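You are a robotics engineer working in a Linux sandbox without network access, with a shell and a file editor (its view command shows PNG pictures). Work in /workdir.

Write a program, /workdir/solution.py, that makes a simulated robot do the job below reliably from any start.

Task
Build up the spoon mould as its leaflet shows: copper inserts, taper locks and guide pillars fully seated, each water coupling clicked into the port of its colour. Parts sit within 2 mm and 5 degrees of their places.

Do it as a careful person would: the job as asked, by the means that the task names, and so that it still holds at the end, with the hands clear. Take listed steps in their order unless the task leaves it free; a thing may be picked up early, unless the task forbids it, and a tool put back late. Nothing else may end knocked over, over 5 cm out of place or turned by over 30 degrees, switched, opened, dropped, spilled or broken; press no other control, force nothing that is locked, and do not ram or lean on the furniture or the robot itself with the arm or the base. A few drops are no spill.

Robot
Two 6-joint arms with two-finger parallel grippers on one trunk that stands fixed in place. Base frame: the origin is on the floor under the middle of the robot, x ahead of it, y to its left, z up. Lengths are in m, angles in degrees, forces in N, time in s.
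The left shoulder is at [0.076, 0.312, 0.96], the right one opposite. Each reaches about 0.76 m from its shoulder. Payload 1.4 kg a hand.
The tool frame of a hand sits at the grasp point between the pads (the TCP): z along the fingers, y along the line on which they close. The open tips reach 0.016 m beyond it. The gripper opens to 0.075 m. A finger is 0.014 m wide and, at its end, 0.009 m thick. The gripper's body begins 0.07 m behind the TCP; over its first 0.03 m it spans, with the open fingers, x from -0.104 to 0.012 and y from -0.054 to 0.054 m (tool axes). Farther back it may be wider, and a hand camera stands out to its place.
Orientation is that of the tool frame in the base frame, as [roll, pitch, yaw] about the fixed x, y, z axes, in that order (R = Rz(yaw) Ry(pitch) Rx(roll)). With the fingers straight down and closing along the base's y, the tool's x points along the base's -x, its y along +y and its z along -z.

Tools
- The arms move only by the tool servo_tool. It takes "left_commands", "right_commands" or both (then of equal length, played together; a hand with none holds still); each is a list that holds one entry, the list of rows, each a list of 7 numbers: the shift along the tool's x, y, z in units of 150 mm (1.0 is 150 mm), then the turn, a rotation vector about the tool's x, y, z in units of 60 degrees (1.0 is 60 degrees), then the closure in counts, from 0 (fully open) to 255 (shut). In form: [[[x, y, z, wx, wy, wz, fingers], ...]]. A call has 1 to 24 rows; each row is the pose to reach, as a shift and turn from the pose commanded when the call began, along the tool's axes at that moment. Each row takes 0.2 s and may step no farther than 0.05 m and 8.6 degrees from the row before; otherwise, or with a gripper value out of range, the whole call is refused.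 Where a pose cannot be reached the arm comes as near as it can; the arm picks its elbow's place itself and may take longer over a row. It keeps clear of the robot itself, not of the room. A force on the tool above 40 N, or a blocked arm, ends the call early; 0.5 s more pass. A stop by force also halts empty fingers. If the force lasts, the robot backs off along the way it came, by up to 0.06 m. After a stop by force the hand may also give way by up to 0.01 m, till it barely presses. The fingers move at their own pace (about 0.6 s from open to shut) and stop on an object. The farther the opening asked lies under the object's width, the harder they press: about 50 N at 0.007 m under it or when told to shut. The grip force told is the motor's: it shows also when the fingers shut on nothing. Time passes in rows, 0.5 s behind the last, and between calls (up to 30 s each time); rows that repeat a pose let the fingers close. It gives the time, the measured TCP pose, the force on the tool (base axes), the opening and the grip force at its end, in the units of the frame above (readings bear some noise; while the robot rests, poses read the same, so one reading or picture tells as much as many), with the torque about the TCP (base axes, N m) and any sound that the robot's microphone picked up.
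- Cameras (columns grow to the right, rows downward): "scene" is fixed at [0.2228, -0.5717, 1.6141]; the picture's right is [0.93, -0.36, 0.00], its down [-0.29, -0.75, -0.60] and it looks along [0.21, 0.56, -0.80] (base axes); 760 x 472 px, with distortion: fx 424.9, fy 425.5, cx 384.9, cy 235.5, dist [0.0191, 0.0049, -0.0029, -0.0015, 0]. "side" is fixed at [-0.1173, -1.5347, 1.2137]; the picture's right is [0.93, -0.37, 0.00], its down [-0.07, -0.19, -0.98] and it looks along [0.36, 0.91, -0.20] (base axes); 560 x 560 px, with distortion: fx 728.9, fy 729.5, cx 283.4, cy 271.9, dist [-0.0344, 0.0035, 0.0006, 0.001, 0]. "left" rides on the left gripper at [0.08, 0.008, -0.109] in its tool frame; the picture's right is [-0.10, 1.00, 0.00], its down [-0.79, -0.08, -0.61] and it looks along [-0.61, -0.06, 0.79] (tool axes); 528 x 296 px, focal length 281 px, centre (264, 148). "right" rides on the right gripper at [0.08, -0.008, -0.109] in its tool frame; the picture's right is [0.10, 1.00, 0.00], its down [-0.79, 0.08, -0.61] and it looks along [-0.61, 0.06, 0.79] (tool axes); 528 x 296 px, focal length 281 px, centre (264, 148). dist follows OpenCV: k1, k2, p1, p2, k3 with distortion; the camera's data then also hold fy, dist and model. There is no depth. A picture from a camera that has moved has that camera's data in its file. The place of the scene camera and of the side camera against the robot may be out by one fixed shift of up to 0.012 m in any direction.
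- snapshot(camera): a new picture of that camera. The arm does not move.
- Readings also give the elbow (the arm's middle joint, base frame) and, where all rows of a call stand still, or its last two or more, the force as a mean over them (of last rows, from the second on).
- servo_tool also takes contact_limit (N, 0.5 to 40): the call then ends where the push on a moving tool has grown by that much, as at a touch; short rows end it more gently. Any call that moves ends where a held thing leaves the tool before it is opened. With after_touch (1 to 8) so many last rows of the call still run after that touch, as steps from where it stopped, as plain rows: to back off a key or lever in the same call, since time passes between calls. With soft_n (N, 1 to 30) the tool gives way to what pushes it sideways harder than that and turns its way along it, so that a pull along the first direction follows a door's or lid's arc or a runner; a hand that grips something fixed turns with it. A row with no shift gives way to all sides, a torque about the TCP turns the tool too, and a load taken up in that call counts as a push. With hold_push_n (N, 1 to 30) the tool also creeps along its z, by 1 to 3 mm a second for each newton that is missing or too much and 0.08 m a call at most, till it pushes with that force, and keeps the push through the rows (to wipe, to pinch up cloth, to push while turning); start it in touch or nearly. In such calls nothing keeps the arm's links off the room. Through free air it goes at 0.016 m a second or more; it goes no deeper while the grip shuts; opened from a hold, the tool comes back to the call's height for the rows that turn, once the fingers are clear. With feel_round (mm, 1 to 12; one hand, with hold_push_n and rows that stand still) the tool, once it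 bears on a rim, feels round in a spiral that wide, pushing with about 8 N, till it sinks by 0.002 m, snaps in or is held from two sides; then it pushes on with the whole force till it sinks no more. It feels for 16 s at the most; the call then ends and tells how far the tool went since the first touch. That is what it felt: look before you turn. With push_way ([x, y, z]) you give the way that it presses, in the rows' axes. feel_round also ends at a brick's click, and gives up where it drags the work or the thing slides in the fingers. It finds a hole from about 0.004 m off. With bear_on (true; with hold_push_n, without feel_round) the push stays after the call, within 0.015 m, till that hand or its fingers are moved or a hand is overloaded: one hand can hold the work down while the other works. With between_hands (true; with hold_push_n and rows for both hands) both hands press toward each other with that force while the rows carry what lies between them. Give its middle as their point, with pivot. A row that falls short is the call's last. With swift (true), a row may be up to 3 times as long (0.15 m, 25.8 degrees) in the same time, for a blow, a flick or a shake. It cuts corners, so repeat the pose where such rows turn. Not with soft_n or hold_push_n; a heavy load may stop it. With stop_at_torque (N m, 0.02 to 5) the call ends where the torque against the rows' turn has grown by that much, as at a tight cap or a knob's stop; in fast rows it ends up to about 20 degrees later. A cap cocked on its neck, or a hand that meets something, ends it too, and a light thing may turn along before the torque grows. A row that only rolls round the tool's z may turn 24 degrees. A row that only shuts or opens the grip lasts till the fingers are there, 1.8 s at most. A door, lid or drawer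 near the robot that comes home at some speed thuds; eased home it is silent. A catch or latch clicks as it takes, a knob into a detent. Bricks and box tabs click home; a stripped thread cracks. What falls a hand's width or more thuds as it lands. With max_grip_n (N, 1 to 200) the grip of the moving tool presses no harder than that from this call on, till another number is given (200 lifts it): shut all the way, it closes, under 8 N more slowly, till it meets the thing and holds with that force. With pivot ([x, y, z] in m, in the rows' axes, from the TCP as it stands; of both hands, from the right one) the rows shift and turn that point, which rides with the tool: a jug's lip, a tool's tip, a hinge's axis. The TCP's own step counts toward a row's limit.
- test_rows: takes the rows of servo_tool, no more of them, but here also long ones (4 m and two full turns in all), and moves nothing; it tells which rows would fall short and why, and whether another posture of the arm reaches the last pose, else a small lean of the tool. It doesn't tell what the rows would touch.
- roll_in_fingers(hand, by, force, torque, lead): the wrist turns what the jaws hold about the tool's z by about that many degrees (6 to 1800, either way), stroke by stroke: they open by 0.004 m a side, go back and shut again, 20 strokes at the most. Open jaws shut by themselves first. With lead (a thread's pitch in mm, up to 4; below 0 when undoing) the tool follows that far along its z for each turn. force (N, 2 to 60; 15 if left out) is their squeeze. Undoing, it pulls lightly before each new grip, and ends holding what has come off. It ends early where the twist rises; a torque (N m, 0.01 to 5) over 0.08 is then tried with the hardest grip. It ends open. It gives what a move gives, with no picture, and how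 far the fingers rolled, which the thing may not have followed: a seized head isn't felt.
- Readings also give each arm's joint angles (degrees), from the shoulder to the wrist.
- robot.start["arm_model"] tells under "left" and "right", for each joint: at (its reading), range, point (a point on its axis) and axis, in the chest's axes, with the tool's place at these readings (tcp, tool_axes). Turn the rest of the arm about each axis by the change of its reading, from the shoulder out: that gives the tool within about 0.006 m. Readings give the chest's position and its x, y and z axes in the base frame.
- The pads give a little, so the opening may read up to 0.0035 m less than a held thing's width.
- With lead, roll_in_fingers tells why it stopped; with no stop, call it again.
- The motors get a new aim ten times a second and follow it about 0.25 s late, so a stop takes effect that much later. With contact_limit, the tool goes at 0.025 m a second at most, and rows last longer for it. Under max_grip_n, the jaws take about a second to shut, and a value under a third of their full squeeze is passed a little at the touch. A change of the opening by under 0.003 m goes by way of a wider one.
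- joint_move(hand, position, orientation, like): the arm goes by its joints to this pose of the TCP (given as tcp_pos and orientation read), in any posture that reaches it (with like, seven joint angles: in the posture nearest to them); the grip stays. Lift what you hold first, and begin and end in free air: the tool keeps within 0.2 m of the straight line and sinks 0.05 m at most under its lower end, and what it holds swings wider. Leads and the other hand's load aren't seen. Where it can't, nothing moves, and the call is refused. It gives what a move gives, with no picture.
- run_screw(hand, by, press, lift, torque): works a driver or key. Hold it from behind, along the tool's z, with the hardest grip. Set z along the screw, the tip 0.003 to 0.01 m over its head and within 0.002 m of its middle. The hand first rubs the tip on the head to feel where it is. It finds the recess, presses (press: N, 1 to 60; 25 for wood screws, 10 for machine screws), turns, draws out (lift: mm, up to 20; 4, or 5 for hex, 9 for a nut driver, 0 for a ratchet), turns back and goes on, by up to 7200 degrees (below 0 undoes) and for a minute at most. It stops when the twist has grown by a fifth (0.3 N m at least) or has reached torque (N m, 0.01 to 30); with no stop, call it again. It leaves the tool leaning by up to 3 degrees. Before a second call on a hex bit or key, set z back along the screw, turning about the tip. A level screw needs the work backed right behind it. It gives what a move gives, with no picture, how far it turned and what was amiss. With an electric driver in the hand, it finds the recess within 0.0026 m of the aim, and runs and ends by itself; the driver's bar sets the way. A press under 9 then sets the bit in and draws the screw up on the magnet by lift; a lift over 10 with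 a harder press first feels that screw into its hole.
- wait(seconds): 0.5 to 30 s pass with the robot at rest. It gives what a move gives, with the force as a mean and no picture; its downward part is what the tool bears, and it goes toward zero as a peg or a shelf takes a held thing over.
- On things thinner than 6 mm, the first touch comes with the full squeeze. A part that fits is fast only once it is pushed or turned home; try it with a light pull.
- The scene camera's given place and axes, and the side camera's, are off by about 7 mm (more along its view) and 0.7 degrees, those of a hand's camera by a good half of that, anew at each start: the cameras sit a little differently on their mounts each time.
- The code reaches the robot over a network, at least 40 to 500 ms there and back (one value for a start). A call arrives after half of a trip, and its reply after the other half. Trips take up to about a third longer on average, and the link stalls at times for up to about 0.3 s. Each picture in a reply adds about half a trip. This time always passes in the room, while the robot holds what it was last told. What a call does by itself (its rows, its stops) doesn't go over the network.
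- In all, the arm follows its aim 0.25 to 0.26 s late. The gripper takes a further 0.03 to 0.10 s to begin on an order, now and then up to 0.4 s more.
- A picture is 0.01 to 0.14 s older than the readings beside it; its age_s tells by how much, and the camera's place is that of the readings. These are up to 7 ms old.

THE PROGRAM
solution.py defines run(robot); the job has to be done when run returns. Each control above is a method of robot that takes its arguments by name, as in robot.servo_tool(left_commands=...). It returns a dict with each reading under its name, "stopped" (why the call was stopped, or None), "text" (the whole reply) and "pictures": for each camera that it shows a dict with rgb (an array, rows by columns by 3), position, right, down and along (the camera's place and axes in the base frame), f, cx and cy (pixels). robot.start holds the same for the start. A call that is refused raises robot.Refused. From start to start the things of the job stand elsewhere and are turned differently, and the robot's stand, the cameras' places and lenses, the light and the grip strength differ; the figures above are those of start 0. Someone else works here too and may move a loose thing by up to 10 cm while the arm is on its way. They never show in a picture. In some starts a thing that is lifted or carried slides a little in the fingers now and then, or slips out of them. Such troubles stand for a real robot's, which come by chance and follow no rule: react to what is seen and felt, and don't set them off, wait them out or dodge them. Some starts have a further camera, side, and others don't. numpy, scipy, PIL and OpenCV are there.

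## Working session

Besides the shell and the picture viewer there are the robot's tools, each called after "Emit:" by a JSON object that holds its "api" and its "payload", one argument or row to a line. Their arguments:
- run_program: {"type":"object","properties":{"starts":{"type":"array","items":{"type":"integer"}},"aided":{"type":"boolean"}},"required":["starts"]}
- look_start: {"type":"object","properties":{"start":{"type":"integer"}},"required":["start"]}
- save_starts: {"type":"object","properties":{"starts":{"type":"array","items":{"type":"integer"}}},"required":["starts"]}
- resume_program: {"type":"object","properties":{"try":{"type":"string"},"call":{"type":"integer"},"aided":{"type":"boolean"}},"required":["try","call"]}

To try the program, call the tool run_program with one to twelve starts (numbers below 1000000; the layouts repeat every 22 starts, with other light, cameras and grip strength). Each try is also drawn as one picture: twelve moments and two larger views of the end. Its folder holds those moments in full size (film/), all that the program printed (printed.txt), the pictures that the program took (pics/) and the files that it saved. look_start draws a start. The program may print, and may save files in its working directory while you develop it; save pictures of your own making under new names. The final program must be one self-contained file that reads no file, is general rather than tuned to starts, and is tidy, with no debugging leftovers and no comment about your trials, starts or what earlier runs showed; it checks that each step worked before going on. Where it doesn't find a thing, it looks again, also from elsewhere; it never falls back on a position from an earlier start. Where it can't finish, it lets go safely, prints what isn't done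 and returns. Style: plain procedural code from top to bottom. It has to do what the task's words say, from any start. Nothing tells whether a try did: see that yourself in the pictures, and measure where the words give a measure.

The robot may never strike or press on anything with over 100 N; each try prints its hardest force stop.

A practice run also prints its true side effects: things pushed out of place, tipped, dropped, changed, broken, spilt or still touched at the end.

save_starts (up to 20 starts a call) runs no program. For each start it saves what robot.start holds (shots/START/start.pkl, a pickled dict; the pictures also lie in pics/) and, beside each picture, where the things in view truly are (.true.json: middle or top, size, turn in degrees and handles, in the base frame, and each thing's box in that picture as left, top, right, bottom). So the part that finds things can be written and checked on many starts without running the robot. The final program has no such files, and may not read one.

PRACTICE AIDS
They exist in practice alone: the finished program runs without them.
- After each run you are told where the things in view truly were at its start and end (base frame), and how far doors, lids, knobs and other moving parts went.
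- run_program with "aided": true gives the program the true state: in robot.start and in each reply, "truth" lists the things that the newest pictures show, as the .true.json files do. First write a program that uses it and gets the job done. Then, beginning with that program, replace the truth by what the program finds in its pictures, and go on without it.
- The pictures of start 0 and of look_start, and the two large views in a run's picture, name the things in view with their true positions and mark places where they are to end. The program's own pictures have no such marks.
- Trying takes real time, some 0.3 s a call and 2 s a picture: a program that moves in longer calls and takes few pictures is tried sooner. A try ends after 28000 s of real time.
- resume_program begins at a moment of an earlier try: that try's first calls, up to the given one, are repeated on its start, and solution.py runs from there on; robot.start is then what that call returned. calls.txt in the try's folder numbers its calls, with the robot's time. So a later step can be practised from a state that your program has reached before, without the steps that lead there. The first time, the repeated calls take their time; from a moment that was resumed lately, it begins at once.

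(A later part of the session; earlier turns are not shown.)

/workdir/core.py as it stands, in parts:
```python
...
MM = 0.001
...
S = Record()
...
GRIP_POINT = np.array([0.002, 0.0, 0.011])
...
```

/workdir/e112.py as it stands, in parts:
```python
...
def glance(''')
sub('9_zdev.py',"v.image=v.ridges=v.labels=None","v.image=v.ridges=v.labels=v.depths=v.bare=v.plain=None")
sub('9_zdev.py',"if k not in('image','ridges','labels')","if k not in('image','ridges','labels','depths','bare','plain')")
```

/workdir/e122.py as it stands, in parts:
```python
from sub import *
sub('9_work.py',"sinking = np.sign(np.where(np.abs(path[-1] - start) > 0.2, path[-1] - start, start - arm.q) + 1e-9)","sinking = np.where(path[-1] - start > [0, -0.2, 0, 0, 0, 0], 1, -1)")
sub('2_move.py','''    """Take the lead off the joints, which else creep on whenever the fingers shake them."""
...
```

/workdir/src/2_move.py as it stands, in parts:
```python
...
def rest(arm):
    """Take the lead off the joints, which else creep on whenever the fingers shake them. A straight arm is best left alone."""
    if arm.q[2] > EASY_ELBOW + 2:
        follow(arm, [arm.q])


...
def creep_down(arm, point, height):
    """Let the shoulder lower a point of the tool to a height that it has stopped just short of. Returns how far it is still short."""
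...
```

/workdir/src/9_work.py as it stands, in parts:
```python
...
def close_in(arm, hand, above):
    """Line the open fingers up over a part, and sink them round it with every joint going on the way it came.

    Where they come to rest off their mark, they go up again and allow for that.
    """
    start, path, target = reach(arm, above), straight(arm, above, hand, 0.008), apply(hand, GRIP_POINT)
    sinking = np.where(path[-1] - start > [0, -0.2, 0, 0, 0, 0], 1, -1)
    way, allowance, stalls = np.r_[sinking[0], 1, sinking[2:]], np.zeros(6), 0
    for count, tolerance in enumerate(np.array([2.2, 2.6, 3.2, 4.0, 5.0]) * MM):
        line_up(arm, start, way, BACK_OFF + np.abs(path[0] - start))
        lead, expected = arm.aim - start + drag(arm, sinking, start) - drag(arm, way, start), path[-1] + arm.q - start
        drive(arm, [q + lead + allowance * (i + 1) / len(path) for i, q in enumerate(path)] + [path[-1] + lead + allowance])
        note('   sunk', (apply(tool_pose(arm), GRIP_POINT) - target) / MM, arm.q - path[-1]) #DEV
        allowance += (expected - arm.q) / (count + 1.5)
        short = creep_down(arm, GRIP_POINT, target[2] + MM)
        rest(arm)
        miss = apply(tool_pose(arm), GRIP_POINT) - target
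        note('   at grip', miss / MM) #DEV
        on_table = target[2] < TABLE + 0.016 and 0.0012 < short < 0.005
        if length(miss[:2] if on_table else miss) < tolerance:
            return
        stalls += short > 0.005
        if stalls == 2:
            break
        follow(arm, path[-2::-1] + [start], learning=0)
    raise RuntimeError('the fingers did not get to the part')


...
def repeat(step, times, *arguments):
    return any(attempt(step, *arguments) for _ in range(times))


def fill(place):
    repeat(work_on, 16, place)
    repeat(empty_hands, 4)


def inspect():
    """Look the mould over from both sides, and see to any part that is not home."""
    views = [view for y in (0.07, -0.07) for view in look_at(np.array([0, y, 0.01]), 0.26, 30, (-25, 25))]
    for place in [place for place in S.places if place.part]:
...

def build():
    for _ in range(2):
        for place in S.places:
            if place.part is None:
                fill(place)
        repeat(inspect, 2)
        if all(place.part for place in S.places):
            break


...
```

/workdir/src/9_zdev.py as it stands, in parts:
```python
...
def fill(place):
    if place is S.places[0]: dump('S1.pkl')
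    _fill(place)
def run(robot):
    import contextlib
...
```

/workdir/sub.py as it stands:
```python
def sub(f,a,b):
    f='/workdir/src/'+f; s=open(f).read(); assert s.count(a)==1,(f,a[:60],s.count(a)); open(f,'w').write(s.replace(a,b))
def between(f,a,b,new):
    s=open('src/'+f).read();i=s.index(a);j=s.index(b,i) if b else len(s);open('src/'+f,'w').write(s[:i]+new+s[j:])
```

```bash
cd /workdir; cat src/8_plan.py; cat src/9_look.py
```

```text
# ---------------------------------------------------------------- choosing grips and moves

GRIP_POINT = np.array([0.002, 0.0, 0.011])
# Grips from the side: the height of the pads' middle, how far that lies beyond the part's axis, the width to allow for (mm)
# and what the grip costs.
COUPLING_GRIPS = [(23.5, 0, 19, 0), (29, 0, 19, 2), (29, -3, 19, 6), (43, 0, 9.5, 4.5), (43, -3, 9.5, 9)]
PILLAR_GRIPS = [(9, 0, 5), (45, 0, 0), (54, 0, 0.3), (64, 0, 2), (70, 0, 6), (64, -4, 6), (70, -4, 10)]
SIDE_GRIPS = {'insert': [(height, 0, width, 0) for width in (62, 38) for height in (13, 24.3, -0.3)], 'red': COUPLING_GRIPS, 'blue': COUPLING_GRIPS,
              'lock': [(18.5, 0, 26, 0), (23, 1, 26, 2), (18.5, -3, 26, 5), (33, 2.5, 23, 6), (34, 0.5, 23, 10)],
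              'pillar': [(height, beyond, 16, cost) for height, beyond, cost in PILLAR_GRIPS],
              'thick': [(height, beyond, 20, cost) for height, beyond, cost in PILLAR_GRIPS]}
# How deep the hand has to take a part before it lets go, and what it costs not to take it all the way.
RELEASE_DEPTHS = {'insert': [(0.002, 0), (-0.002, 5)], 'lock': [(0.006, 0), (0.001, 3), (-0.003, 6)],
                  'red': [(0.014, 0), (0.006, 4)], 'blue': [(0.014, 0), (0.006, 4)],
                  'pillar': [(0.026, 0), (0.012, 4)], 'thick': [(0.026, 0), (0.012, 4)]}
NO_MOVE = Record(cost=math.inf, pick=math.inf, effort=math.inf, part=None)
FIELD_LOW, FIELD_STEP, FIELD_SIZE = np.array([-0.46, -0.60, -0.048]), 0.004, (205, 290, 76)


def distance_field(things, field=None):
    """A grid of the distances to the nearest thing, up to 3 cm."""
    field = np.full(FIELD_SIZE, 0.03, np.float32) if field is None else field.copy()
    for thing in things:
        extent = np.abs(thing.inward[:3, :3].T) @ thing.half + 0.034
        low, high = (np.clip((thing.middle + way * extent - FIELD_LOW) / FIELD_STEP, 0, FIELD_SIZE).astype(int) for way in (-1, 1))
        for first in range(low[0], high[0], 12):
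            cells = (slice(first, min(first + 12, high[0])), *map(slice, low[1:], high[1:]))
            field[cells] = np.minimum(field[cells], distances(thing, FIELD_LOW + FIELD_STEP * np.moveaxis(np.mgrid[cells], 0, -1)))
    return field


def field_without(part):
    return distance_field(bodies(part), S.field)


def room(field, poses, points, floor=TABLE):
    """For each pose, the smallest distance of these points to the table or a thing."""
    least = np.empty(len(poses))
    for first in range(0, len(poses), 200):
        placed = apply_each(poses[first:first + 200], points)
        near = placed[..., 2] - floor
        cells = np.clip((placed - FIELD_LOW) / FIELD_STEP, 0, np.subtract(FIELD_SIZE, 1))
        close = field[tuple(np.moveaxis(cells.astype(int), -1, 0))] < 0.029
        near[close] = np.minimum(near[close], map_coordinates(field, cells[close].T, order=1))
        least[first:first + 200] = near.min(1)
    return np.minimum(least, 0.03)


def hold_at(R, height):
    """The hand's pose in a part's frame, with the middle of the pads on its axis at this height (mm)."""
    return frame(R, UP * height * MM - R @ GRIP_POINT)


def spun(kind, hold, stops):
    """The hand's poses that give the same hold, turned about the part's axis."""
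    return np.array([hold] if kind == 'insert' else [frame(rot_z(spin)) @ hold for spin in np.arange(0, 360, 7.5 if stops else 15)])


def grips_for(kind, stops):
    """The ways to hold a part; the more stops on the table are allowed, the more unusual ways."""
    grips, own = [], part_blocks(Record(kind=kind, shape=SHAPES[kind], pose=np.eye(4)))
    tilts = [np.r_[-40:78:5], np.r_[-40:35:5, 35:57:2.5, 57.5:70:1.25, 70:78:2.5], np.r_[-180:-40:10, -40:80:5, 80:180:10]][min(stops, 2)]
    for height, beyond, width, cost in SIDE_GRIPS[kind]:
        for tilt in tilts if beyond >= 0 else tilts[(tilts > 48) & (stops == 1)]:
            for spin in {62: (90, -90), 38: (0, 180)}.get(width, (0,)):
                hold = shifted(hold_at(hand_axes(spin, tilt), height), [beyond * MM * np.clip(tilt / 45, -1, 1), 0, 0])
                gap = clearance(apply(hold, fingers_at(width * MM + 0.008)), own, floor=-1) / MM
                if gap > -0.5 and (-45 < tilt < 80 or cost != 2) and (height > 10 or stops > 1):
                    grips.append(Record(holds=spun(kind, hold, stops), width=width * MM, cost=cost + max(0, 3 - gap) ** 2 / 2))
                    grips[-1].note = (spin, float(tilt), height, beyond) #DEV
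    if stops > 1 and kind in ('lock', 'red', 'blue'):
        for way in (90, -90):
            hold = hold_at(rot_y(90) @ rot_z(way), SHAPES[kind].height / MM / 2)
            grips.append(Record(holds=spun(kind, hold, stops), width=SHAPES[kind].height, cost=4))
            grips[-1].note = 'ends' #DEV
    return grips


def strain(arm, hands, width, field):
    """How awkward each pose of the hand is: near to things, to the end of the reach or to a failure. Infinite if impossible."""
    cost = np.full(len(hands), np.inf)
    good = np.flatnonzero(hands[:, 2, 2] < -0.2)
    q, spare = true_joints(arm, hands[good])
    good, q, spare = (x[spare.min(1) > 0] for x in (good, q, spare))
    fingers = room(field, hands[good], fingers_at(width), TABLE - 0.006) / MM
    good, q, spare, fingers = (x[fingers > -2.5] for x in (good, q, spare, fingers))
    wrists = hands[good] @ frame(p=ROLL_AXIS * MM)
    wrists[:, :3, :3] = wrists[:, :3, :3] @ Rotation.from_rotvec(np.outer(arm.side * q[:, 5], UP), degrees=True).as_matrix()
    body = np.minimum(room(field, hands[good], BODY_POINTS * MM), room(field, wrists, MOTOR_POINTS * MM)) / MM
    terms = [(10 - fingers) / 5, (3 - fingers) / 1.2, (25 - body) / 10, (7 - body) / 2, (55 - q[:, 2]) / 15, (EASY_ELBOW - q[:, 2]) / 4,
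             np.maximum(0, 12 - spare[:, [0, 1, 3, 4, 5]]).sum(1) / 6]
    cost[good] = (np.maximum(terms, 0) ** 2).sum(0) + np.where(body < -3, np.inf, 0)
    for failed in S.failures:
        change = hands[good] - failed
        cost[good] += 3 * np.exp(-(change[:, :3, :3] ** 2).sum((1, 2)) / 0.3 - (length(change[:, :3, 3]) / 0.012) ** 2)
    return cost


def skewed(hands, skew):
    """Poses of the hand turned about the middle of its pads: round the upright, then round its heading.

    Shutting the fingers turns the part to suit them.
    """
    turned = frame(rot_z(skew[0])) @ hands
    cants = Rotation.from_rotvec(np.cross(turned[..., :3, 1], UP).reshape(-1, 3) * skew[1], degrees=True).as_matrix()
    turned[..., :3, :3] = cants.reshape(turned[..., :3, :3].shape) @ turned[..., :3, :3]
    return shifted(turned, (hands - turned)[..., :3, :] @ np.r_[GRIP_POINT, 1])


def skewed_width(width, skew):
    """How wide the fingers have to be to pass a part that lies askew between them."""
    slant = math.tan(math.radians(length(skew)))
    return width + slant * (0.008 + 0.010 * slant)


def grip_strains(poses, grips, wanted, field, every=1, skew=(0, 0), cant=0.2):
    """Strain and best hold for each pose of a part, arm and wanted grip, of every so many holds that are level enough."""
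    cost = np.full((len(poses), 2, len(grips)), np.inf)
    spin = np.zeros(cost.shape, int)
    for g, grip in enumerate(grips):
        hands, width = poses[:, None] @ grip.holds[::every], min(0.075, skewed_width(grip.width, skew) + 0.009)
        level = np.abs(hands[..., 2, 1]) < cant
        if not level.any() or length(skew) > 25 and grip.width > 0.03:
            continue
        hands = skewed(hands[level], skew) if any(skew) else hands[level]
        for a in np.flatnonzero(wanted[:, g]):
            each = np.full(level.shape, np.inf)
            each[level] = strain(S.arms[a], hands, width, field) + (hands[:, 2, 1] / 0.15) ** 2
            cost[:, a, g], spin[:, a, g] = each.min(1), every * each.argmin(1)
    return cost, spin


def seat_costs(place, grips, wanted, field):
    """Cost, best hold and depth of seating a part, for each arm and grip."""
    depths, extras = np.array(RELEASE_DEPTHS[place.kind]).T
    poses = np.array([shifted(mouth_pose(place), -UP * depth) for depth in depths])
    cost, spin = grip_strains(poses, grips, wanted, field)
    tilts = np.array([180 - lean(grip.holds[0]) for grip in grips])
    cost += extras[:, None, None] + np.abs(tilts - 20) / 40
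    for a, arm in enumerate(S.arms):
        for g in np.flatnonzero(np.isfinite(cost[:, a]).any(0)):
            above = shifted(mouth_pose(place), UP * 0.025) @ grips[g].holds[spin[:, a, g]]
            cost[true_joints(arm, above)[1].min(1) <= 0, a, g] = np.inf
    best = cost.argmin(0)
    return cost.min(0), np.take_along_axis(spin, best[None], 0)[0], depths[best]


def spare_poses(kind, fallen, field, shunned):
    """Poses in which a part may be set down on the free table before the robot, and what each costs."""
    spots = np.array([frame(p=(x, y, TABLE)) for x in (-0.19, -0.163, -0.135, -0.09, -0.05) for y in np.arange(-0.35, 0.281, 0.035)])
    spots = spots[[all(length((spot[:3, 3] - point)[:2]) > 0.05 for point in shunned) for spot in spots]]
    poses = []
    for posture in rests(kind, False) + [pose for pose in rests(kind, True) if fallen and 80 < lean(pose) < 100]:
        posture = shifted(posture, -apply(posture, UP * SHAPES[kind].height / 2) * [1, 1, 0])
        poses.append((spots if lean(posture) < 20 else spots[len(poses) % 3::3]) @ posture)
    poses = np.vstack(poses)
    gap = room(field, poses, SHAPES[kind].points, -1)
    return poses[gap > 0.012], (0.03 - gap[gap > 0.012]) / 0.012


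def skews_for(part):
    """The angles by which the hand may be off the way that a part lies or stands."""
    if part.kind == 'insert':
        return [(angle, 0) for angle in span(24, 12)]
    return [(angle, 0) for angle in span(60, 12)] if lean(part.pose) > 45 else [(0, angle) for angle in span(18, 9)]


def pick_costs(part, grips, field, skews=((0, 0),)):
    """Cost, best hold and best skew of picking up a part, for each arm and grip."""
    wanted, cant = np.full((2, len(grips)), part.in_hand is None), 0.55 if part.kind == 'insert' else 0.3
    cost, spin = np.array([grip_strains(part.pose[None], grips, wanted, field, 1, skew, cant) for skew in skews])[:, :, 0].swapaxes(0, 1)
    cost += (length(skews)[:, None, None] / 8) ** 2 + [grip.cost for grip in grips]
    best = cost.argmin(0)
    return cost.min(0), np.take_along_axis(spin, best[None], 0)[0].astype(int), np.array(skews)[best]


def best_move(part, place, field, stops, shunned=()):
    """The first move of the cheapest way for a part into a place, or without one just out of the way.

    It may take up to so many stops on the table, which keep away from the shunned points.
    """
    grips = grips_for(part.kind, stops)
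    if part.in_hand is not None:
        grips.append(Record(holds=spun(part.kind, inverse(part.in_hand), stops), width=part.width, cost=0))
        grips[-1].note = 'held' #DEV
    pick, pick_spin, skew = pick_costs(part, grips, field)
    pick[[arm.held is part for arm in S.arms], -1] = 0
    wanted = np.isfinite(pick) | (stops > 0)
    onward, spin, depth = seat_costs(place, grips, wanted, field) if place else np.zeros((3, 2, len(grips)))
    goal = np.tile(mouth_pose(place) if place else np.eye(4), (2, len(grips), 1, 1))
    best = NO_MOVE
    for stop in range(0 if place else 1, stops + 1):
        if stop == 1:
            if part.in_hand is None and pick.min() > 4:
                pick, pick_spin, skew = pick_costs(part, grips, field, skews_for(part))
            poses, pose_cost = spare_poses(part.kind, stops > 1, field, shunned)
            wanted = (pick < pick.min() + 8) | (onward < onward.min() + 4) & (place is not None) | (stops > 1)
            table, table_spin = grip_strains(poses, grips, wanted, field, 4)
        if stop:
            pause = (table + onward + [grip.cost for grip in grips]).min((1, 2)) + pose_cost + (8 if part.kind in COUPLINGS else 4)
            choice = (table + pause[:, None, None]).argmin(0)
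            onward, spin = (np.take_along_axis(x, choice[None], 0)[0] for x in (table + pause[:, None, None], table_spin))
            goal = poses[choice]
        total = pick + onward
        a, g = np.unravel_index(total.argmin(), total.shape)
        if total[a, g] < best.cost:
            hold = grips[g].holds[pick_spin[a, g]]
            best = Record(cost=total[a, g], pick=pick[a, g], arm=S.arms[a], part=part, place=None if stop else place, depth=depth[a, g],
                          hold=hold, stroke=None, skew=skew[a, g], width=grips[g].width, goal=goal[a, g] @ grips[g].holds[spin[a, g]] @ inverse(hold))
            best.note = (stop, grips[g].note, skew[a, g].tolist(), round(float(pick[a, g]), 1), round(float(onward[a, g]), 1)) #DEV
        if best.cost < min(pick.min(), 10) + 6 + 4 * stop or stop and not np.isfinite(pick).any() or not np.isfinite(onward).any():
            break
    return best


def stops_for(part):
    return 3 if part.fallen else 1


def clearing_move(part, place, cost):
    """A move that takes another loose part out of the way, if that is what makes this one so hard."""
    others = [other for other in loose_parts() if other is not part]
    move = best_move(part, place, distance_field(bodies(part, *others), S.field), stops_for(part))
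    if not others or not move.cost < cost - 8:
        return None
    points = np.vstack([apply(pose @ move.hold, hand_points(move.width + 0.010)) for pose in (part.pose, move.goal)])
    blocker = min(others, key=lambda other: clearance(points, part_blocks(other), 1, -1))
    move = best_move(blocker, None, field_without(blocker), stops_for(blocker), points[::25])
    return move if move.cost < cost else None


def useful_strokes(part, field):
    """Short level strokes that nothing bars for a part and that make it easier to pick up, each with its gain."""
    strokes = np.vstack([np.zeros(3)] + [ring((0, 0, 0), size, 24)[:, :3] for size in (0.035, 0.065)])
    poses = np.array([[shifted(part.pose, stroke * share) for share in np.linspace(0, 1, 7)] for stroke in strokes])
    gaps = room(field, poses.reshape(-1, 4, 4), part.shape.points, -1).reshape(len(strokes), -1)
    ends, grips = poses[:, -1, :3, 3], grips_for(part.kind, stops_for(part))
    free = (gaps.min(1) > min(gaps[0, 0], 0.004) - 0.001) & (np.minimum(ends[:, :2] / MM - TABLE_LOW, TABLE_HIGH - ends[:, :2] / MM).min(1) > 20)
    picks = grip_strains(poses[:, -1], grips, np.full((2, len(grips)), True), field, 2, cant=0.55)[0] + [grip.cost for grip in grips]
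    far = np.min([length(ends - shoulder_of(arm)) for arm in S.arms], 0)
    costs = np.minimum(picks.min((1, 2)), 30) / 2 + np.maximum(far - 0.6, 0) / 0.005 + (0.03 - gaps[:, -1]) / 0.015
    return [(stroke, gain) for stroke, gain in zip(strokes[free], costs[0] - costs[free]) if gain > 2]


def rod_grabs(part, arm):
    """Moves that take a standing pillar by its top to shove this part with: the easiest for each slant of the hand."""
    grabs = {}
    for rod in [rod for rod in loose_parts() if rod.shape.height > 0.07 and not rod.fallen and rod is not part]:
< truncated lines 249-294 >
..., best = lying_in(place), NO_MOVE
    parts = held_parts() or intruders or [part for part in loose_parts() if part.kind == place.kind]
    for direct, part in product((True, False), parts):
        goal = place if part.kind == place.kind and all(other is part for other in intruders) else None
        if direct and goal or not direct and best.cost > 6:
            move = best_move(part, goal, field_without(part), 0 if direct else max(stops_for(part), 2 * (goal is None)))
            best = Record(**{**vars(move), 'cost': move.cost + part.takes}) if move.cost + part.takes < best.cost else best
    if best.cost > 14 and parts and not held_parts():
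        best = clearing_move(best.part or parts[0], place, best.cost) or best
    if parts and not held_parts():
        part = best.part or parts[0]
        hardship = best.pick + 5 * part.takes
        may_topple = part.shape.height > 0.04 and not part.fallen
        shove = shoving_move(part) if hardship > (28 if may_topple else 14) else NO_MOVE
        best = shove if shove.effort + 7 < hardship else best
    return best if best.cost < math.inf else None


def shut_in(part):
    """Whether the parts that are seated before it would make a part much harder to pick up."""
    last = max(i for i, place in enumerate(S.places) if place.kind == part.kind)
    seated = [Record(kind=place.kind, shape=SHAPES[place.kind], pose=seat_pose(place)) for place in S.places[:last]]
    field = field_without(part)
    later = distance_field([body for other in seated for body in part_blocks(other)], field)
    if pick_costs(part, grips_for(part.kind, 0), later)[0].min() < 5:
        return False
    grips = grips_for(part.kind, stops_for(part))
    return pick_costs(part, grips, later)[0].min() > pick_costs(part, grips, field)[0].min() + 4


# ---------------------------------------------------------------- looking round

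# Views of the first look round: target x and y (mm), distance, steepness and swing.
SURVEY = {'left': [(-20, 30, 0.40, 55, 0), (-130, 170, 0.36, 72, -25), (-60, 260, 0.34, 65, 15), (90, 220, 0.32, 58, 5),
                   (-130, -60, 0.36, 62, 0), (70, 0, 0.33, 50, -10), (110, 70, 0.26, 70, -20), (0, 60, 0.24, 30, 25), (-20, 100, 0.26, 38, -45)],
          'right': [(-20, -40, 0.40, 55, 0), (-130, -230, 0.36, 72, 25), (70, -260, 0.32, 58, -5), (-130, 0, 0.36, 62, 0),
                    (70, -80, 0.33, 50, 10), (110, -70, 0.26, 70, 20), (0, -60, 0.24, 30, -25), (-20, -150, 0.26, 38, 45)]}


def locate_mould():
    """The mould's pose in the base frame, or None. The arms make way for the fixed cameras if they have to."""
    pictures = S.robot.start['pictures']
    for x, y, z, heading in ((0.25, 0.42, 1.0, 0), (0.10, 0.52, 1.05, 60), (0.22, 0.22, 1.08, 0), (0.36, 0.40, 1.08, -10), (0.25, 0.42, 1.0, 0)):
        for name in ('scene', 'side', 'left', 'right'):
            pose = find_mould(make_view(pictures[name])) if name in pictures else None
            if pose is not None:
                return pose
        for arm in S.arms:
            joint_move(arm, backward(arm.side, frame(hand_axes(heading * arm.side, 5), [x, y * arm.side, z])))
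        pictures = {name: S.robot.snapshot(camera=name)['pictures'][name] for name in pictures}
    return None


def learn_from(view, doubts):
    """Place a view by the mould in it, and calibrate its arm by that."""
    arm = view.arm
    view.pose = tool_pose(arm, view.q) @ arm.mount
    cover_fingers(view, 4)
    view.placed = sight_mould(view, doubts)
    if view.placed:
        floor = np.diag(np.r_[np.radians([0.15] * 3), [0.0007] * 3] ** 2)
        scatter = np.linalg.inv(view.placed.information + np.eye(6)) + floor
        arm.sights.append(Record(q=view.q, pose=view.pose, weight=np.linalg.inv(np.linalg.cholesky(scatter))))
        calibrate(arm)


def go_to_view(arm, target, *how):
    """Take a hand to where it sees the target as `viewpoint` is asked to. False if there is no such place."""
    if other_arm(arm).held is None:
        park(other_arm(arm))
    M = viewpoint(arm, target, *how)
    if M is not None:
        arm.closure = 0
        travel(arm, M)
    return M is not None


def survey(arm):
    """Look at the mould and the table from all round, and calibrate an arm by the mould."""
    views, measured = [], False
    for x, y, *how in SURVEY[arm.name]:
        if repeat(go_to_view, 2, arm, np.array([x * MM, y * MM, TABLE / 2]), *how):
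            views.append(hand_view(arm, 0))
            measured = measured or measure_mount(arm, views)
            learn_from(views[-1], (8,) if len(arm.sights) < 2 else (0, 8))
    for view in views:
        if not view.placed:
            learn_from(view, (0, 3))
    arm.table = table_colour(views)
    for view in views:
        label(view)
    return views


def cover_hand(view, arm):
    """Take another arm's hand out of a view."""
    M, finger = tool_pose(arm), FINGER_POINTS + [0, arm.width / MM / 2, 0]
    for body in (finger, finger * [1, -1, 1], BODY_POINTS[BODY_POINTS[:, 0] <= 12], BODY_POINTS[BODY_POINTS[:, 0] > 12]):
        if apply(inverse(view.pose) @ M, body * MM)[:, 2].min() > 0.02:
            cover(view, apply(M, body * MM), 2)


def loose_parts():
    return [part for part in S.parts if part.pose is not None and not part.seated and part.in_hand is None]


def lose(part):
    part.last_spot, part.pose, part.in_hand, part.seated = part.pose[:3, 3], None, None, False


def notice_gaps(view, without):
    """Count the parts as lost that this view should show and does not."""
    for part in loose_parts():
        (colour, probes), things = COLOURS[part.kind], scenery(part)
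        shown = colours_at([view], apply(part.pose, np.array(probes) * MM), things)[0]
        if part is not without and UNSEEN not in shown and colour not in shown and length((part.pose - view.pose)[:3, 3]) < 0.45:
            found = fit([view], open_outline(part.shape, part.pose, things), part.pose, part.pose, [0.3, 0.3, 1, 0.003, 0.003, 0.002])
            note('   gap?', part.kind, part.pose[:2, 3] / MM, shown, round(found.share, 2), found.count) #DEV
            if found.share < 0.35 and found.count > 30:
                lose(part)


def placed_view(arm, subject=None):
    """A hand view that is put right by the mould in it, if enough of that shows. So is the arm's pose."""
    view = hand_view(arm)
    cover_hand(view, other_arm(arm))
    free = view.free.copy()
    if arm.held is not None:
        arm.held.pose = tool_pose(arm) @ arm.held.in_hand
    for part in S.parts:
        if part.pose is not None and not part.seated and apply(inverse(view.pose) @ part.pose, part.shape.points)[:, 2].min() > 0.02:
            cover(view, apply(part.pose, part.shape.points), 3)
    view.placed = sight_mould(view, (0, 3))
    view.edges, view.sighted, view.state = edge_pixels(view, mould_outline, np.eye(4))[1], S.log[-1], pickle.dumps([(p.pose, p.seated, p.in_hand) for p in S.parts]) #DEV
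    view.free = free
    if view.placed:
        arm.fix = view.pose @ inverse(tool_pose(arm) @ arm.mount) @ arm.fix
    label(view)
    notice_gaps(view, subject)
    return view


def look_at(target, distance, steepness, swings, subject=None, across=(0, 0, 0)):
    """Views of a spot by the nearer arm, or by the one that is at work if it is not much farther; else by the other."""
    for arm in sorted(S.arms, key=lambda one: length(shoulder_of(one) - target) + 0.15 * parked(one)):
        views = [placed_view(arm, subject) for swing in swings
                 if arm.held is None and repeat(go_to_view, 2, arm, target, distance, steepness, swing, None, across)]
        if views:
            break
    return views


def groove_depths(view, pose, things, way):
    """How far the brass narrows in the middle of one end of a coupling, for each flank in view (mm)."""
    side = rot_z(bearing(apply(inverse(pose), view.pose[:3, 3])) + 90)[:, 0]
    brass = np.maximum(view.arm.table[1] - tints(view)[..., 1], 0)
    heights = 23 + way * np.array([11.5, 12.3, 13, 15.5, 16.5, 17.5, 19.7, 20.3, 21])
    depths = []
    for flank in (side, -side):
        points = apply(pose, (heights[:, None, None] * UP + np.arange(6.5, 1.9, -0.25)[:, None] * flank) * MM)
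        if in_sight(view, points[:, 4:12].reshape(-1, 3), things).all():
            inward = np.maximum.accumulate(sample(brass, project(view, points)), 1)
            radii = 0.25 * np.clip(inward / max(np.median(inward[:, -1]), 0.2), 0, 1).sum(1).reshape(3, 3).mean(1)
            depths.append((radii[0] + radii[2]) / 2 - radii[1])
    return depths


def check_ends(part):
    """Look at a coupling from the side, and turn its pose round if the groove is at the other end."""
    evidence, things = 0.0, scenery(part)
    for swing in (-25, 25, 70):
        middle = frame(p=apply(part.pose, UP * part.shape.height / 2))
        for view in look_at(middle[:3, 3], 0.17, 15 + 0.6 * min(lean(part.pose), 180 - lean(part.pose)), [swing], part, part.pose[:3, 2]):
            moves = move_grid(view.pose, span(1.5, 0.75), span(1.5, 0.75), 0, 0, 0, 0)
            found = search([view], open_outline(part.shape, part.pose, things), part.pose, moves, middle, [2, 2, 2, 0.002, 0.002, 0.002], 2)
            for way in (1, -1) if found.share > 0.5 else ():
                evidence += way * np.clip(np.array(groove_depths(view, found.pose, things, way)) - 0.3, -0.4, 0.4).sum()
            eye = apply(inverse(found.pose), view.pose[:3, 3]) - UP * 0.023; mark([view], part, found.pose) #DEV
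            note(f'   ends v{len(S.views) - 1} share {found.share:.2f} d {length(eye):.2f} el {bearing([length(eye[:2]), eye[2]]):.0f}', [np.round(groove_depths(view, found.pose, things, way), 2).tolist() for way in (1, -1)], round(evidence, 2)) #DEV
        if abs(evidence) > 0.8:
            break
    if evidence < 0:
        part.pose = part.pose @ frame(rot_x(180), UP * part.shape.height)
        part.fallen = True


def lost_parts():
    return sorted((part for part in S.parts if part.pose is None), key=lambda part: part.searches)


def lost_like(kind):
    """The lost parts that look like this kind, and their kinds."""
    parts = [part for part in lost_parts() if part.kind.replace('thick', 'pillar') == kind.replace('thick', 'pillar')]
    return parts, sorted({part.kind for part in parts})


def claim(found):
    """Give a find's pose to a lost part of its kind, unless a known part is there."""
    part = next((part for part in lost_parts() if part.kind == found.kind), None)
    if part is not None and clearance(found.spot[None], bodies(), floor=-1) > 0:
        part.pose, part.fallen, part.searches = found.pose, lean(found.pose) > 12, 0
        part.confirmed = part.last_spot is not None and length(found.pose[:3, 3] - part.last_spot) < 0.005
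        note(f'   claim {found.kind} merit {found.merit:.2f} at', found.spot / MM, f'lean {lean(found.pose):.0f}', found.fits) #DEV
        if part.fallen and part.kind in COUPLINGS:
            check_ends(part)


def take_stock(views, cells):
    """Give the lost parts their poses where the views leave no doubt. Returns the doubtful finds, the best first."""
    doubts = []
    for fallen in (False, True):
        expect(views if lost_parts() else [])
        for kind in ('insert', 'lock', 'red', 'blue', 'pillar'):
            parts, kinds = lost_like(kind)
            for found in find_parts(views, kinds, fallen, len(parts), cells) if parts else []:
                note(f'   stock {found.kind} fallen={fallen} merit {found.merit:.2f} views {found.views} colour {found.colour:.2f} at', found.spot / MM, f'lean {lean(found.pose):.0f}', found.fits) #DEV
                if not fallen and found.views > 1 and found.merit > (SURE if parts[0].last_spot is None else 0.75):
                    claim(found)
                elif found.merit > 0.43:
                    doubts.append(found)
    return sorted(doubts, key=lambda found: -found.merit)


def supple_share(views, found, things):
    """The share of a part's edges that show if each view may be a little off its place."""
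    outline = open_outline(found.shape, found.pose, things)
    fits = [fit([view], outline, found.pose, view.pose, np.repeat([0.15 if view.placed else 0.5, 0.0005], 3), (4, 3, 2))
            for view in nearest_views(views, apply(found.pose, heart(found.kind)), things, 8)]
    return sum(one.share * one.count for one in fits) / max(sum(one.count for one in fits), 1)


def examine(views, doubt, cells):
    """The best reading of a doubtful find in these views; standing is likelier than lying."""
    things, kinds = scenery(), lost_like(doubt.kind)[1] or [doubt.kind]
    cells = cells[length((cells - doubt.spot)[:, :2]) < doubt.shape.height / 2 + 0.01]
    expect(views)
    again = fit_leaning(views, fit_part(views, doubt.kind, doubt.pose, things, True), things)
    fallen = [best_variant(views, kinds, again.pose, things, True)] + find_parts(views, kinds, True, 1, cells)
    standing = find_parts(views, kinds, False, 1, cells)
    for found in standing:
        found.merit += 0.07
    found = best_of(standing + fallen)
    found.merit *= max(1, supple_share(views, found, things) / found.share) if found.merit > 0.3 else 1
    note(f'   examine {found.kind} merit {found.merit:.2f} views {found.views} colour {found.colour:.2f} at', found.spot / MM, f'lean {lean(found.pose):.0f}', found.fits) #DEV
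    return found


def search_table(views):
    """Look until no part is lost, beginning round the spot where one was last, and asking less of a find as it goes on."""
    examined, visited, spots, cells = [], [], open_cells(0.04), open_cells(0.003)
    for turn_number in range(8):
        around = lost_parts()[0].last_spot
        near = cells[:, 2] == TABLE if around is None else length(cells[:, :2] - around[:2]) < 0.125 + 0.08 * turn_number
        looks = 0
        for doubt in take_stock(views, cells[near]) if views else []:
            known = any(length(doubt.spot - found.spot) < 0.015 and doubt.merit < found.merit + 0.1 for found in examined)
            if looks < 2 + len(lost_parts()) // 2 and lost_like(doubt.kind)[0] and not known:
                views, looks = views + look_at(doubt.spot, 0.2, 50, (-30, 30)), looks + 1
                examined.append(examine(views, doubt, cells))
                if examined[-1].merit > 0.63:
                    claim(examined[-1])
        for found in sorted(examined, key=lambda found: -found.merit):
            if found.merit > 0.63 - 0.02 * turn_number:
                claim(found)
        if not lost_parts():
            return
        seen = sum(in_sight(view, spots + UP * 0.012, scenery()) * 1.0 for view in views) + np.zeros(len(spots))
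        seen += sum(3 * (length(spots - spot) < 0.08) for spot in visited) + (0 if around is None else length(spots - around) / 0.06)
        visited.append(spots[seen.argmin()])
        views = views[-26:] + look_at(visited[-1], 0.34, 65, (-20, 20))
    for part in lost_parts():
        part.searches += 1
```

```bash
cd /workdir; cat lg.sh; ls runs | tail -5; grep -n "MOVE\|Trying" runs/*052*/*301*/log.txt 2>/dev/null | cut -c1-170 | head -80
```

```text
#!/bin/bash
# lg.sh RUN:START [grep -v pattern]
grep -v "${2:-push\|at grip\|shut\|hover\|settle\|SAID\|inside\|loose\|held\|in place\|lined\|sunk\|down}" runs/${1/:/_start}/log.txt | sed 's/real=[0-9]* //; s/ m=[0-9]*//; s/  */ /g' | cut -c1-${W:-140}
052_start267
052_start268
052_start274
052_start301
052_start304
```

```bash
cd /workdir; sed -n 245,300p src/8_plan.py; grep "MOVE\|Trying" runs/052_start301/log.txt | sed 's/real=[0-9]* //; s/ m=[0-9]*//; s/  */ /g' | cut -c1-170 | head -70
```

```text
def rod_grabs(part, arm):
    """Moves that take a standing pillar by its top to shove this part with: the easiest for each slant of the hand."""
    grabs = {}
    for rod in [rod for rod in loose_parts() if rod.shape.height > 0.07 and not rod.fallen and rod is not part]:
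        field = field_without(rod)
        for tilt, height in product(range(20, 71, 10), (64, 69)):
            holds, width = spun(rod.kind, hold_at(hand_axes(0, tilt), height), 0), 2 * rod.shape.bodies[0][2] * MM
            costs = strain(arm, rod.pose @ holds, width + 0.009, field) + 3 * rod.takes + (height - 64) / 5
            if costs.min() < grabs.get((tilt, height), NO_MOVE).cost:
                grabs[tilt, height] = Record(cost=costs.min(), arm=arm, part=rod, hold=holds[costs.argmin()], skew=(0, 0), width=width)
    return grabs.values()


def shoving_move(part):
    """The best stroke with the foot of a held pillar to shove a part to where it is easier to grip."""
    field, own, best = field_without(part), distance_field(part_blocks(part)), NO_MOVE
    middle = apply(part.pose, UP * part.shape.height / 2)
    drop = middle[2] - apply(part.pose, part.shape.points)[:, 2].min() - 0.008
    headings, slants = (x.ravel() for x in np.meshgrid(span(45, 15), range(0, 41, 5)))
    strokes = useful_strokes(part, field)
    for arm in S.arms if strokes else []:
        out, grabs = bearing(middle - shoulder_of(arm)), rod_grabs(part, arm)
        rods = np.array([frame(rot_z(out + heading) @ rot_y(-slant), middle) for heading, slant in zip(headings, slants)])
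        rods = shifted(rods, -rods[:, :3, 2] * drop / rods[:, 2:3, 2])
        for stroke, gain in strokes:
            way, starts, points = stroke / length(stroke), rods.copy(), SHAPES['pillar'].points
            for _ in range(35):
                starts[room(own, starts, points, -1) < 0.008, :3, 3] -= 0.002 * way
            poses = np.vstack([shifted(starts, (stroke + 0.008 * way) * share) for share in (0, 0.33, 0.67, 1)])
            barred = (room(field, poses, points, -1) < 0.002).reshape(4, -1).any(0)
            for grab in grabs:
                hold = frame(rot_z(-bearing(grab.hold[:3, 2]))) @ grab.hold
                costs = strain(arm, poses @ hold, grab.width, field).reshape(4, -1).max(0) + (slants / 20) ** 2 + grab.cost
                costs[barred] = math.inf
                if costs.min() - gain < best.cost:
                    best = Record(cost=costs.min() - gain, effort=costs.min(), arm=arm, part=part, grab=grab,
                                  hand=starts[costs.argmin()] @ hold, stroke=stroke + 0.008 * way)
                    best.goal, best.note = shifted(part.pose, stroke), ('shove', grab.part.pose[:2, 3] / MM, round(180 - lean(hold)), headings[costs.argmin()], slants[costs.argmin()], round(float(gain), 1), round(float(grab.cost), 1)) #DEV
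    return best


def lying_in(place):
    """The loose parts that are in or over a place."""
    points = np.vstack([apply(pose, SHAPES[place.kind].points) for pose in (seat_pose(place), mouth_pose(place))])
    return [part for part in loose_parts() if clearance(points, part_blocks(part), floor=-1) < 0.001]


def choose_move(place):
    """The best next move towards filling a place, which may first have to be cleared; or None."""
    intruders, best = lying_in(place), NO_MOVE
    parts = held_parts() or intruders or [part for part in loose_parts() if part.kind == place.kind]
    for direct, part in product((True, False), parts):
        goal = place if part.kind == place.kind and all(other is part for other in intruders) else None
        if direct and goal or not direct and best.cost > 6:
            move = best_move(part, goal, field_without(part), 0 if direct else max(stops_for(part), 2 * (goal is None)))
            best = Record(**{**vars(move), 'cost': move.cost + part.takes}) if move.cost + part.takes < best.cost else best
MOVE insert [-173.7 5.2] -> [31. 47.] right 0.0 (0, (0, 20.0, 24.3, 0), [0, 0], 0.0, 0.0) [t=106 cpu=52 v=17]
MOVE insert [-176.3 87.8] -> [ 31. -47.] right 0.0 (0, (180, 20.0, 24.3, 0), [0, 0], 0.0, 0.0) [t=183 cpu=57 v=22]
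MOVE insert [-150.4 -74.7] -> [-31. 47.] right 0.6 (0, (0, 5.0, 24.3, 0), [0, 0], 0.2, 0.4) [t=232 cpu=61 v=27]
MOVE insert [-162.3 229.1] -> [-31. -47.] left 2.3 (0, (90, 25.0, 24.3, 0), [0, 0], 1.0, 1.3) [t=273 cpu=64 v=32]
MOVE lock [-43.7 225. ] -> [72. 0.] left 2.1 (0, (0, 45.0, 18.5, 0), [0, 0], 0.1, 2.0) [t=343 cpu=69 v=37]
MOVE lock [150.5 272.2] -> [159.6 238.4] left 3.2 ('shove', array([-103.3, 118. ]), 30, 0, 40, 3.9, 1.0) [t=397 cpu=90 v=41]
MOVE pillar [-103.6 118.1] -> [-190. -70.] left 5.0 (1, 'held', [0, 0], 0.0, 4.0) [t=447 cpu=97 v=43]
MOVE lock [157.9 244.6] -> [101.6 277.1] right -2.3 ('shove', array([-187.6, -71.3]), 40, -15, 20, 8.1, 1.0) [t=479 cpu=120 v=47]
MOVE pillar [-187.6 -71.3] -> [-190. -70.] right 5.0 (1, 'held', [0, 0], 0.0, 4.0) [t=540 cpu=129 v=49]
MOVE lock [117.5 280.5] -> [117.5 215.5] left -13.3 ('shove', array([-191.4, -69.4]), 50, -15, 20, 15.4, 0.0) [t=577 cpu=160 v=53]
MOVE pillar [-188.6 -71.2] -> [-190. -70.] left 5.0 (1, 'held', [0, 0], 0.0, 4.0) [t=642 cpu=168 v=55]
MOVE lock [133.9 235. ] -> [117.1 172.2] left -19.2 ('shove', array([-190.5, -69.1]), 40, -15, 30, 24.3, 0.0) [t=693 cpu=206 v=61]
MOVE pillar [-191.2 -68.6] -> [-190. -70.] left 5.0 (1, 'held', [0, 0], 0.0, 4.0) [t=758 cpu=214 v=63]
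MOVE lock [139.6 183.6] -> [-72. 0.] right 11.2 (0, (0, 45.0, 33, 2.5), [0, 0], 10.6, 0.6) [t=790 cpu=220 v=67]
Trying again: the right arm was stopped: stopped in row 4 (right hand): the held thing left the tool; the commanded pose is now the measured one
MOVE lock [100.2 234.2] -> [117. 171.4] left -8.3 ('shove', array([-190. , -71.3]), 60, -15, 10, 9.5, 0.0) [t=873 cpu=263 v=72]
MOVE pillar [-191.1 -70.9] -> [-190. -70.] left 5.0 (1, 'held', [0, 0], 0.0, 4.0) [t=951 cpu=270 v=74]
MOVE lock [128.2 190.9] -> [111.4 128.2] right -15.1 ('shove', array([ 123.5, -149.1]), 60, -15, 0, 24.0, 1.0) [t=1057 cpu=338 v=84]
MOVE pillar [ 123.8 -149.1] -> [-190. 105.] right 5.0 (1, 'held', [0, 0], 0.0, 4.0) [t=1126 cpu=345 v=86]
MOVE lock [141.4 130.5] -> [141.4 65.5] right -8.1 ('shove', array([-192.2, -70. ]), 40, 0, 5, 8.5, 0.0) [t=1176 cpu=376 v=92]
MOVE pillar [-192.2 -70.1] -> [-190. -70.] right 5.0 (1, 'held', [0, 0], 0.0, 4.0) [t=1242 cpu=384 v=94]
MOVE lock [139.3 72.6] -> [139.3 7.6] right -9.4 ('shove', array([-188.3, 104.1]), 50, -30, 0, 9.4, 0.0) [t=1293 cpu=422 v=100]
MOVE pillar [-187.8 104.7] -> [-190. 0.] right 4.0 (1, 'held', [0, 0], 0.0, 4.0) [t=1352 cpu=429 v=102]
MOVE red [-98.1 229.8] -> [ 24. 147.8] right 2.7 (0, (0, 40.0, 29, 0), [0, 0], 2.0, 0.7) [t=1439 cpu=478 v=112]
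MOVE blue [ 88.3 201.7] -> [-24. 147.8] right 4.3 (0, (0, 55.0, 29, 0), [0, 0], 3.2, 1.1) [t=1503 cpu=480 v=115]
Trying again: the right arm was stopped: stopped in row 7 (right hand): the arm was blocked; the commanded pose is now the measured one
MOVE pillar [121.7 -52.7] -> [ 66. 102.] right 0.1 (0, (0, 25.0, 45, 0), [0, 0], 0.0, 0.1) [t=1551 cpu=485 v=118]
MOVE pillar [-191.2 1. ] -> [ 66. -102.] right 0.0 (0, (0, -20.0, 45, 0), [0, 0], 0.0, 0.0) [t=1607 cpu=491 v=123]
MOVE pillar [ 70.7 -95. ] -> [ 66. -102.] right 1.8 (0, 'held', [0, 0], 0.0, 0.8) [t=1659 cpu=494 v=126]
MOVE pillar [-189.8 -68.6] -> [-66. 102.] right 0.0 (0, (0, -20.0, 45, 0), [0, 0], 0.0, 0.0) [t=1701 cpu=498 v=131]
MOVE thick [ 201.7 -256.8] -> [ -66. -102.] right 0.2 (0, (0, -15.0, 45, 0), [0, 0], 0.1, 0.1) [t=1757 cpu=501 v=136]
MOVE lock [144.3 12.5] -> [-72. -0.] right 1.1 (0, (0, 30.0, 18.5, 0), [0, 0], 0.1, 1.0) [t=1838 cpu=515 v=145]
MOVE lock [147.4 12.1] -> [-190. -17.2] right 11.9 (1, 'ends', [0, 0], 6.1, 5.7) [t=2075 cpu=679 v=166]
MOVE lock [-206.4 -16.9] -> [-72. 0.] left 2.1 (0, (0, 60.0, 18.5, 0), [0, 0], 0.3, 1.7) [t=2147 cpu=691 v=173]
```

```bash
cd /workdir; cp -r src bak/src_pre053; cat > /tmp/e.py <<'EOF'
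from sub import *
sub('9_work.py','''def fill(place):
    repeat(work_on, 16, place)
    repeat(empty_hands, 4)
''','''def fill(place):
    """Work on a place until its part is home. False if that does not come about."""
    for _ in range(2):
        if place.part is None:
            repeat(work_on, 16, place)
            repeat(empty_hands, 4)
    return place.part is not None
''')
sub('9_work.py','''def build():
    for _ in range(2):
        for place in S.places:
            if place.part is None:
                fill(place)
        repeat(inspect, 2)
        if all(place.part for place in S.places):
            break
''','''def build():
    """Fill the places in the leaflet's order, never going on past one that stays empty."""
    for _ in range(2):
        if all(map(fill, S.places)):
            repeat(inspect, 2)
        if all(place.part for place in S.places):
            break
''')
sub('9_work.py','''        allowance += (expected - arm.q) / (count + 1.5)
        short = creep_down(arm, GRIP_POINT, target[2] + MM)
        rest(arm)
''','''        lag = (expected - arm.q) / (count + 1.5)
        short = creep_down(arm, GRIP_POINT, target[2] + MM)
        allowance += np.clip(lag, -0.5, 0.5) if short > 0.005 else lag
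        rest(arm)
''')
sub('9_zdev.py','''    _fill(place)
''','''    return _fill(place)
''')
EOF
python /tmp/e.py; PYTHONPATH=. python /tmp/e.py 2>&1 | tail -1; git diff 2>/dev/null | head -1; diff -r src bak/src_pre053
```

```text
AssertionError: ('/workdir/src/9_work.py', 'def fill(place):\n    repeat(work_on, 16, place)\n    repeat(e', 0)
diff -r src/9_work.py bak/src_pre053/9_work.py
104c104
<         lag = (expected - arm.q) / (count + 1.5)
---
>         allowance += (expected - arm.q) / (count + 1.5)
106d105
<         allowance += np.clip(lag, -0.5, 0.5) if short > 0.005 else lag
449,454c448,449
<     """Work on a place until its part is home. False if that does not come about."""
<     for _ in range(2):
<         if place.part is None:
<             repeat(work_on, 16, place)
<             repeat(empty_hands, 4)
<     return place.part is not None
---
>     repeat(work_on, 16, place)
>     repeat(empty_hands, 4)
504d498
<     """Fill the places in the leaflet's order, never going on past one that stays empty."""
506,507c500,503
<         if all(map(fill, S.places)):
<             repeat(inspect, 2)
---
>         for place in S.places:
>             if place.part is None:
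>                 fill(place)
>         repeat(inspect, 2)
diff -r src/9_zdev.py bak/src_pre053/9_zdev.py
51c51
<     return _fill(place)
---
>     _fill(place)
```

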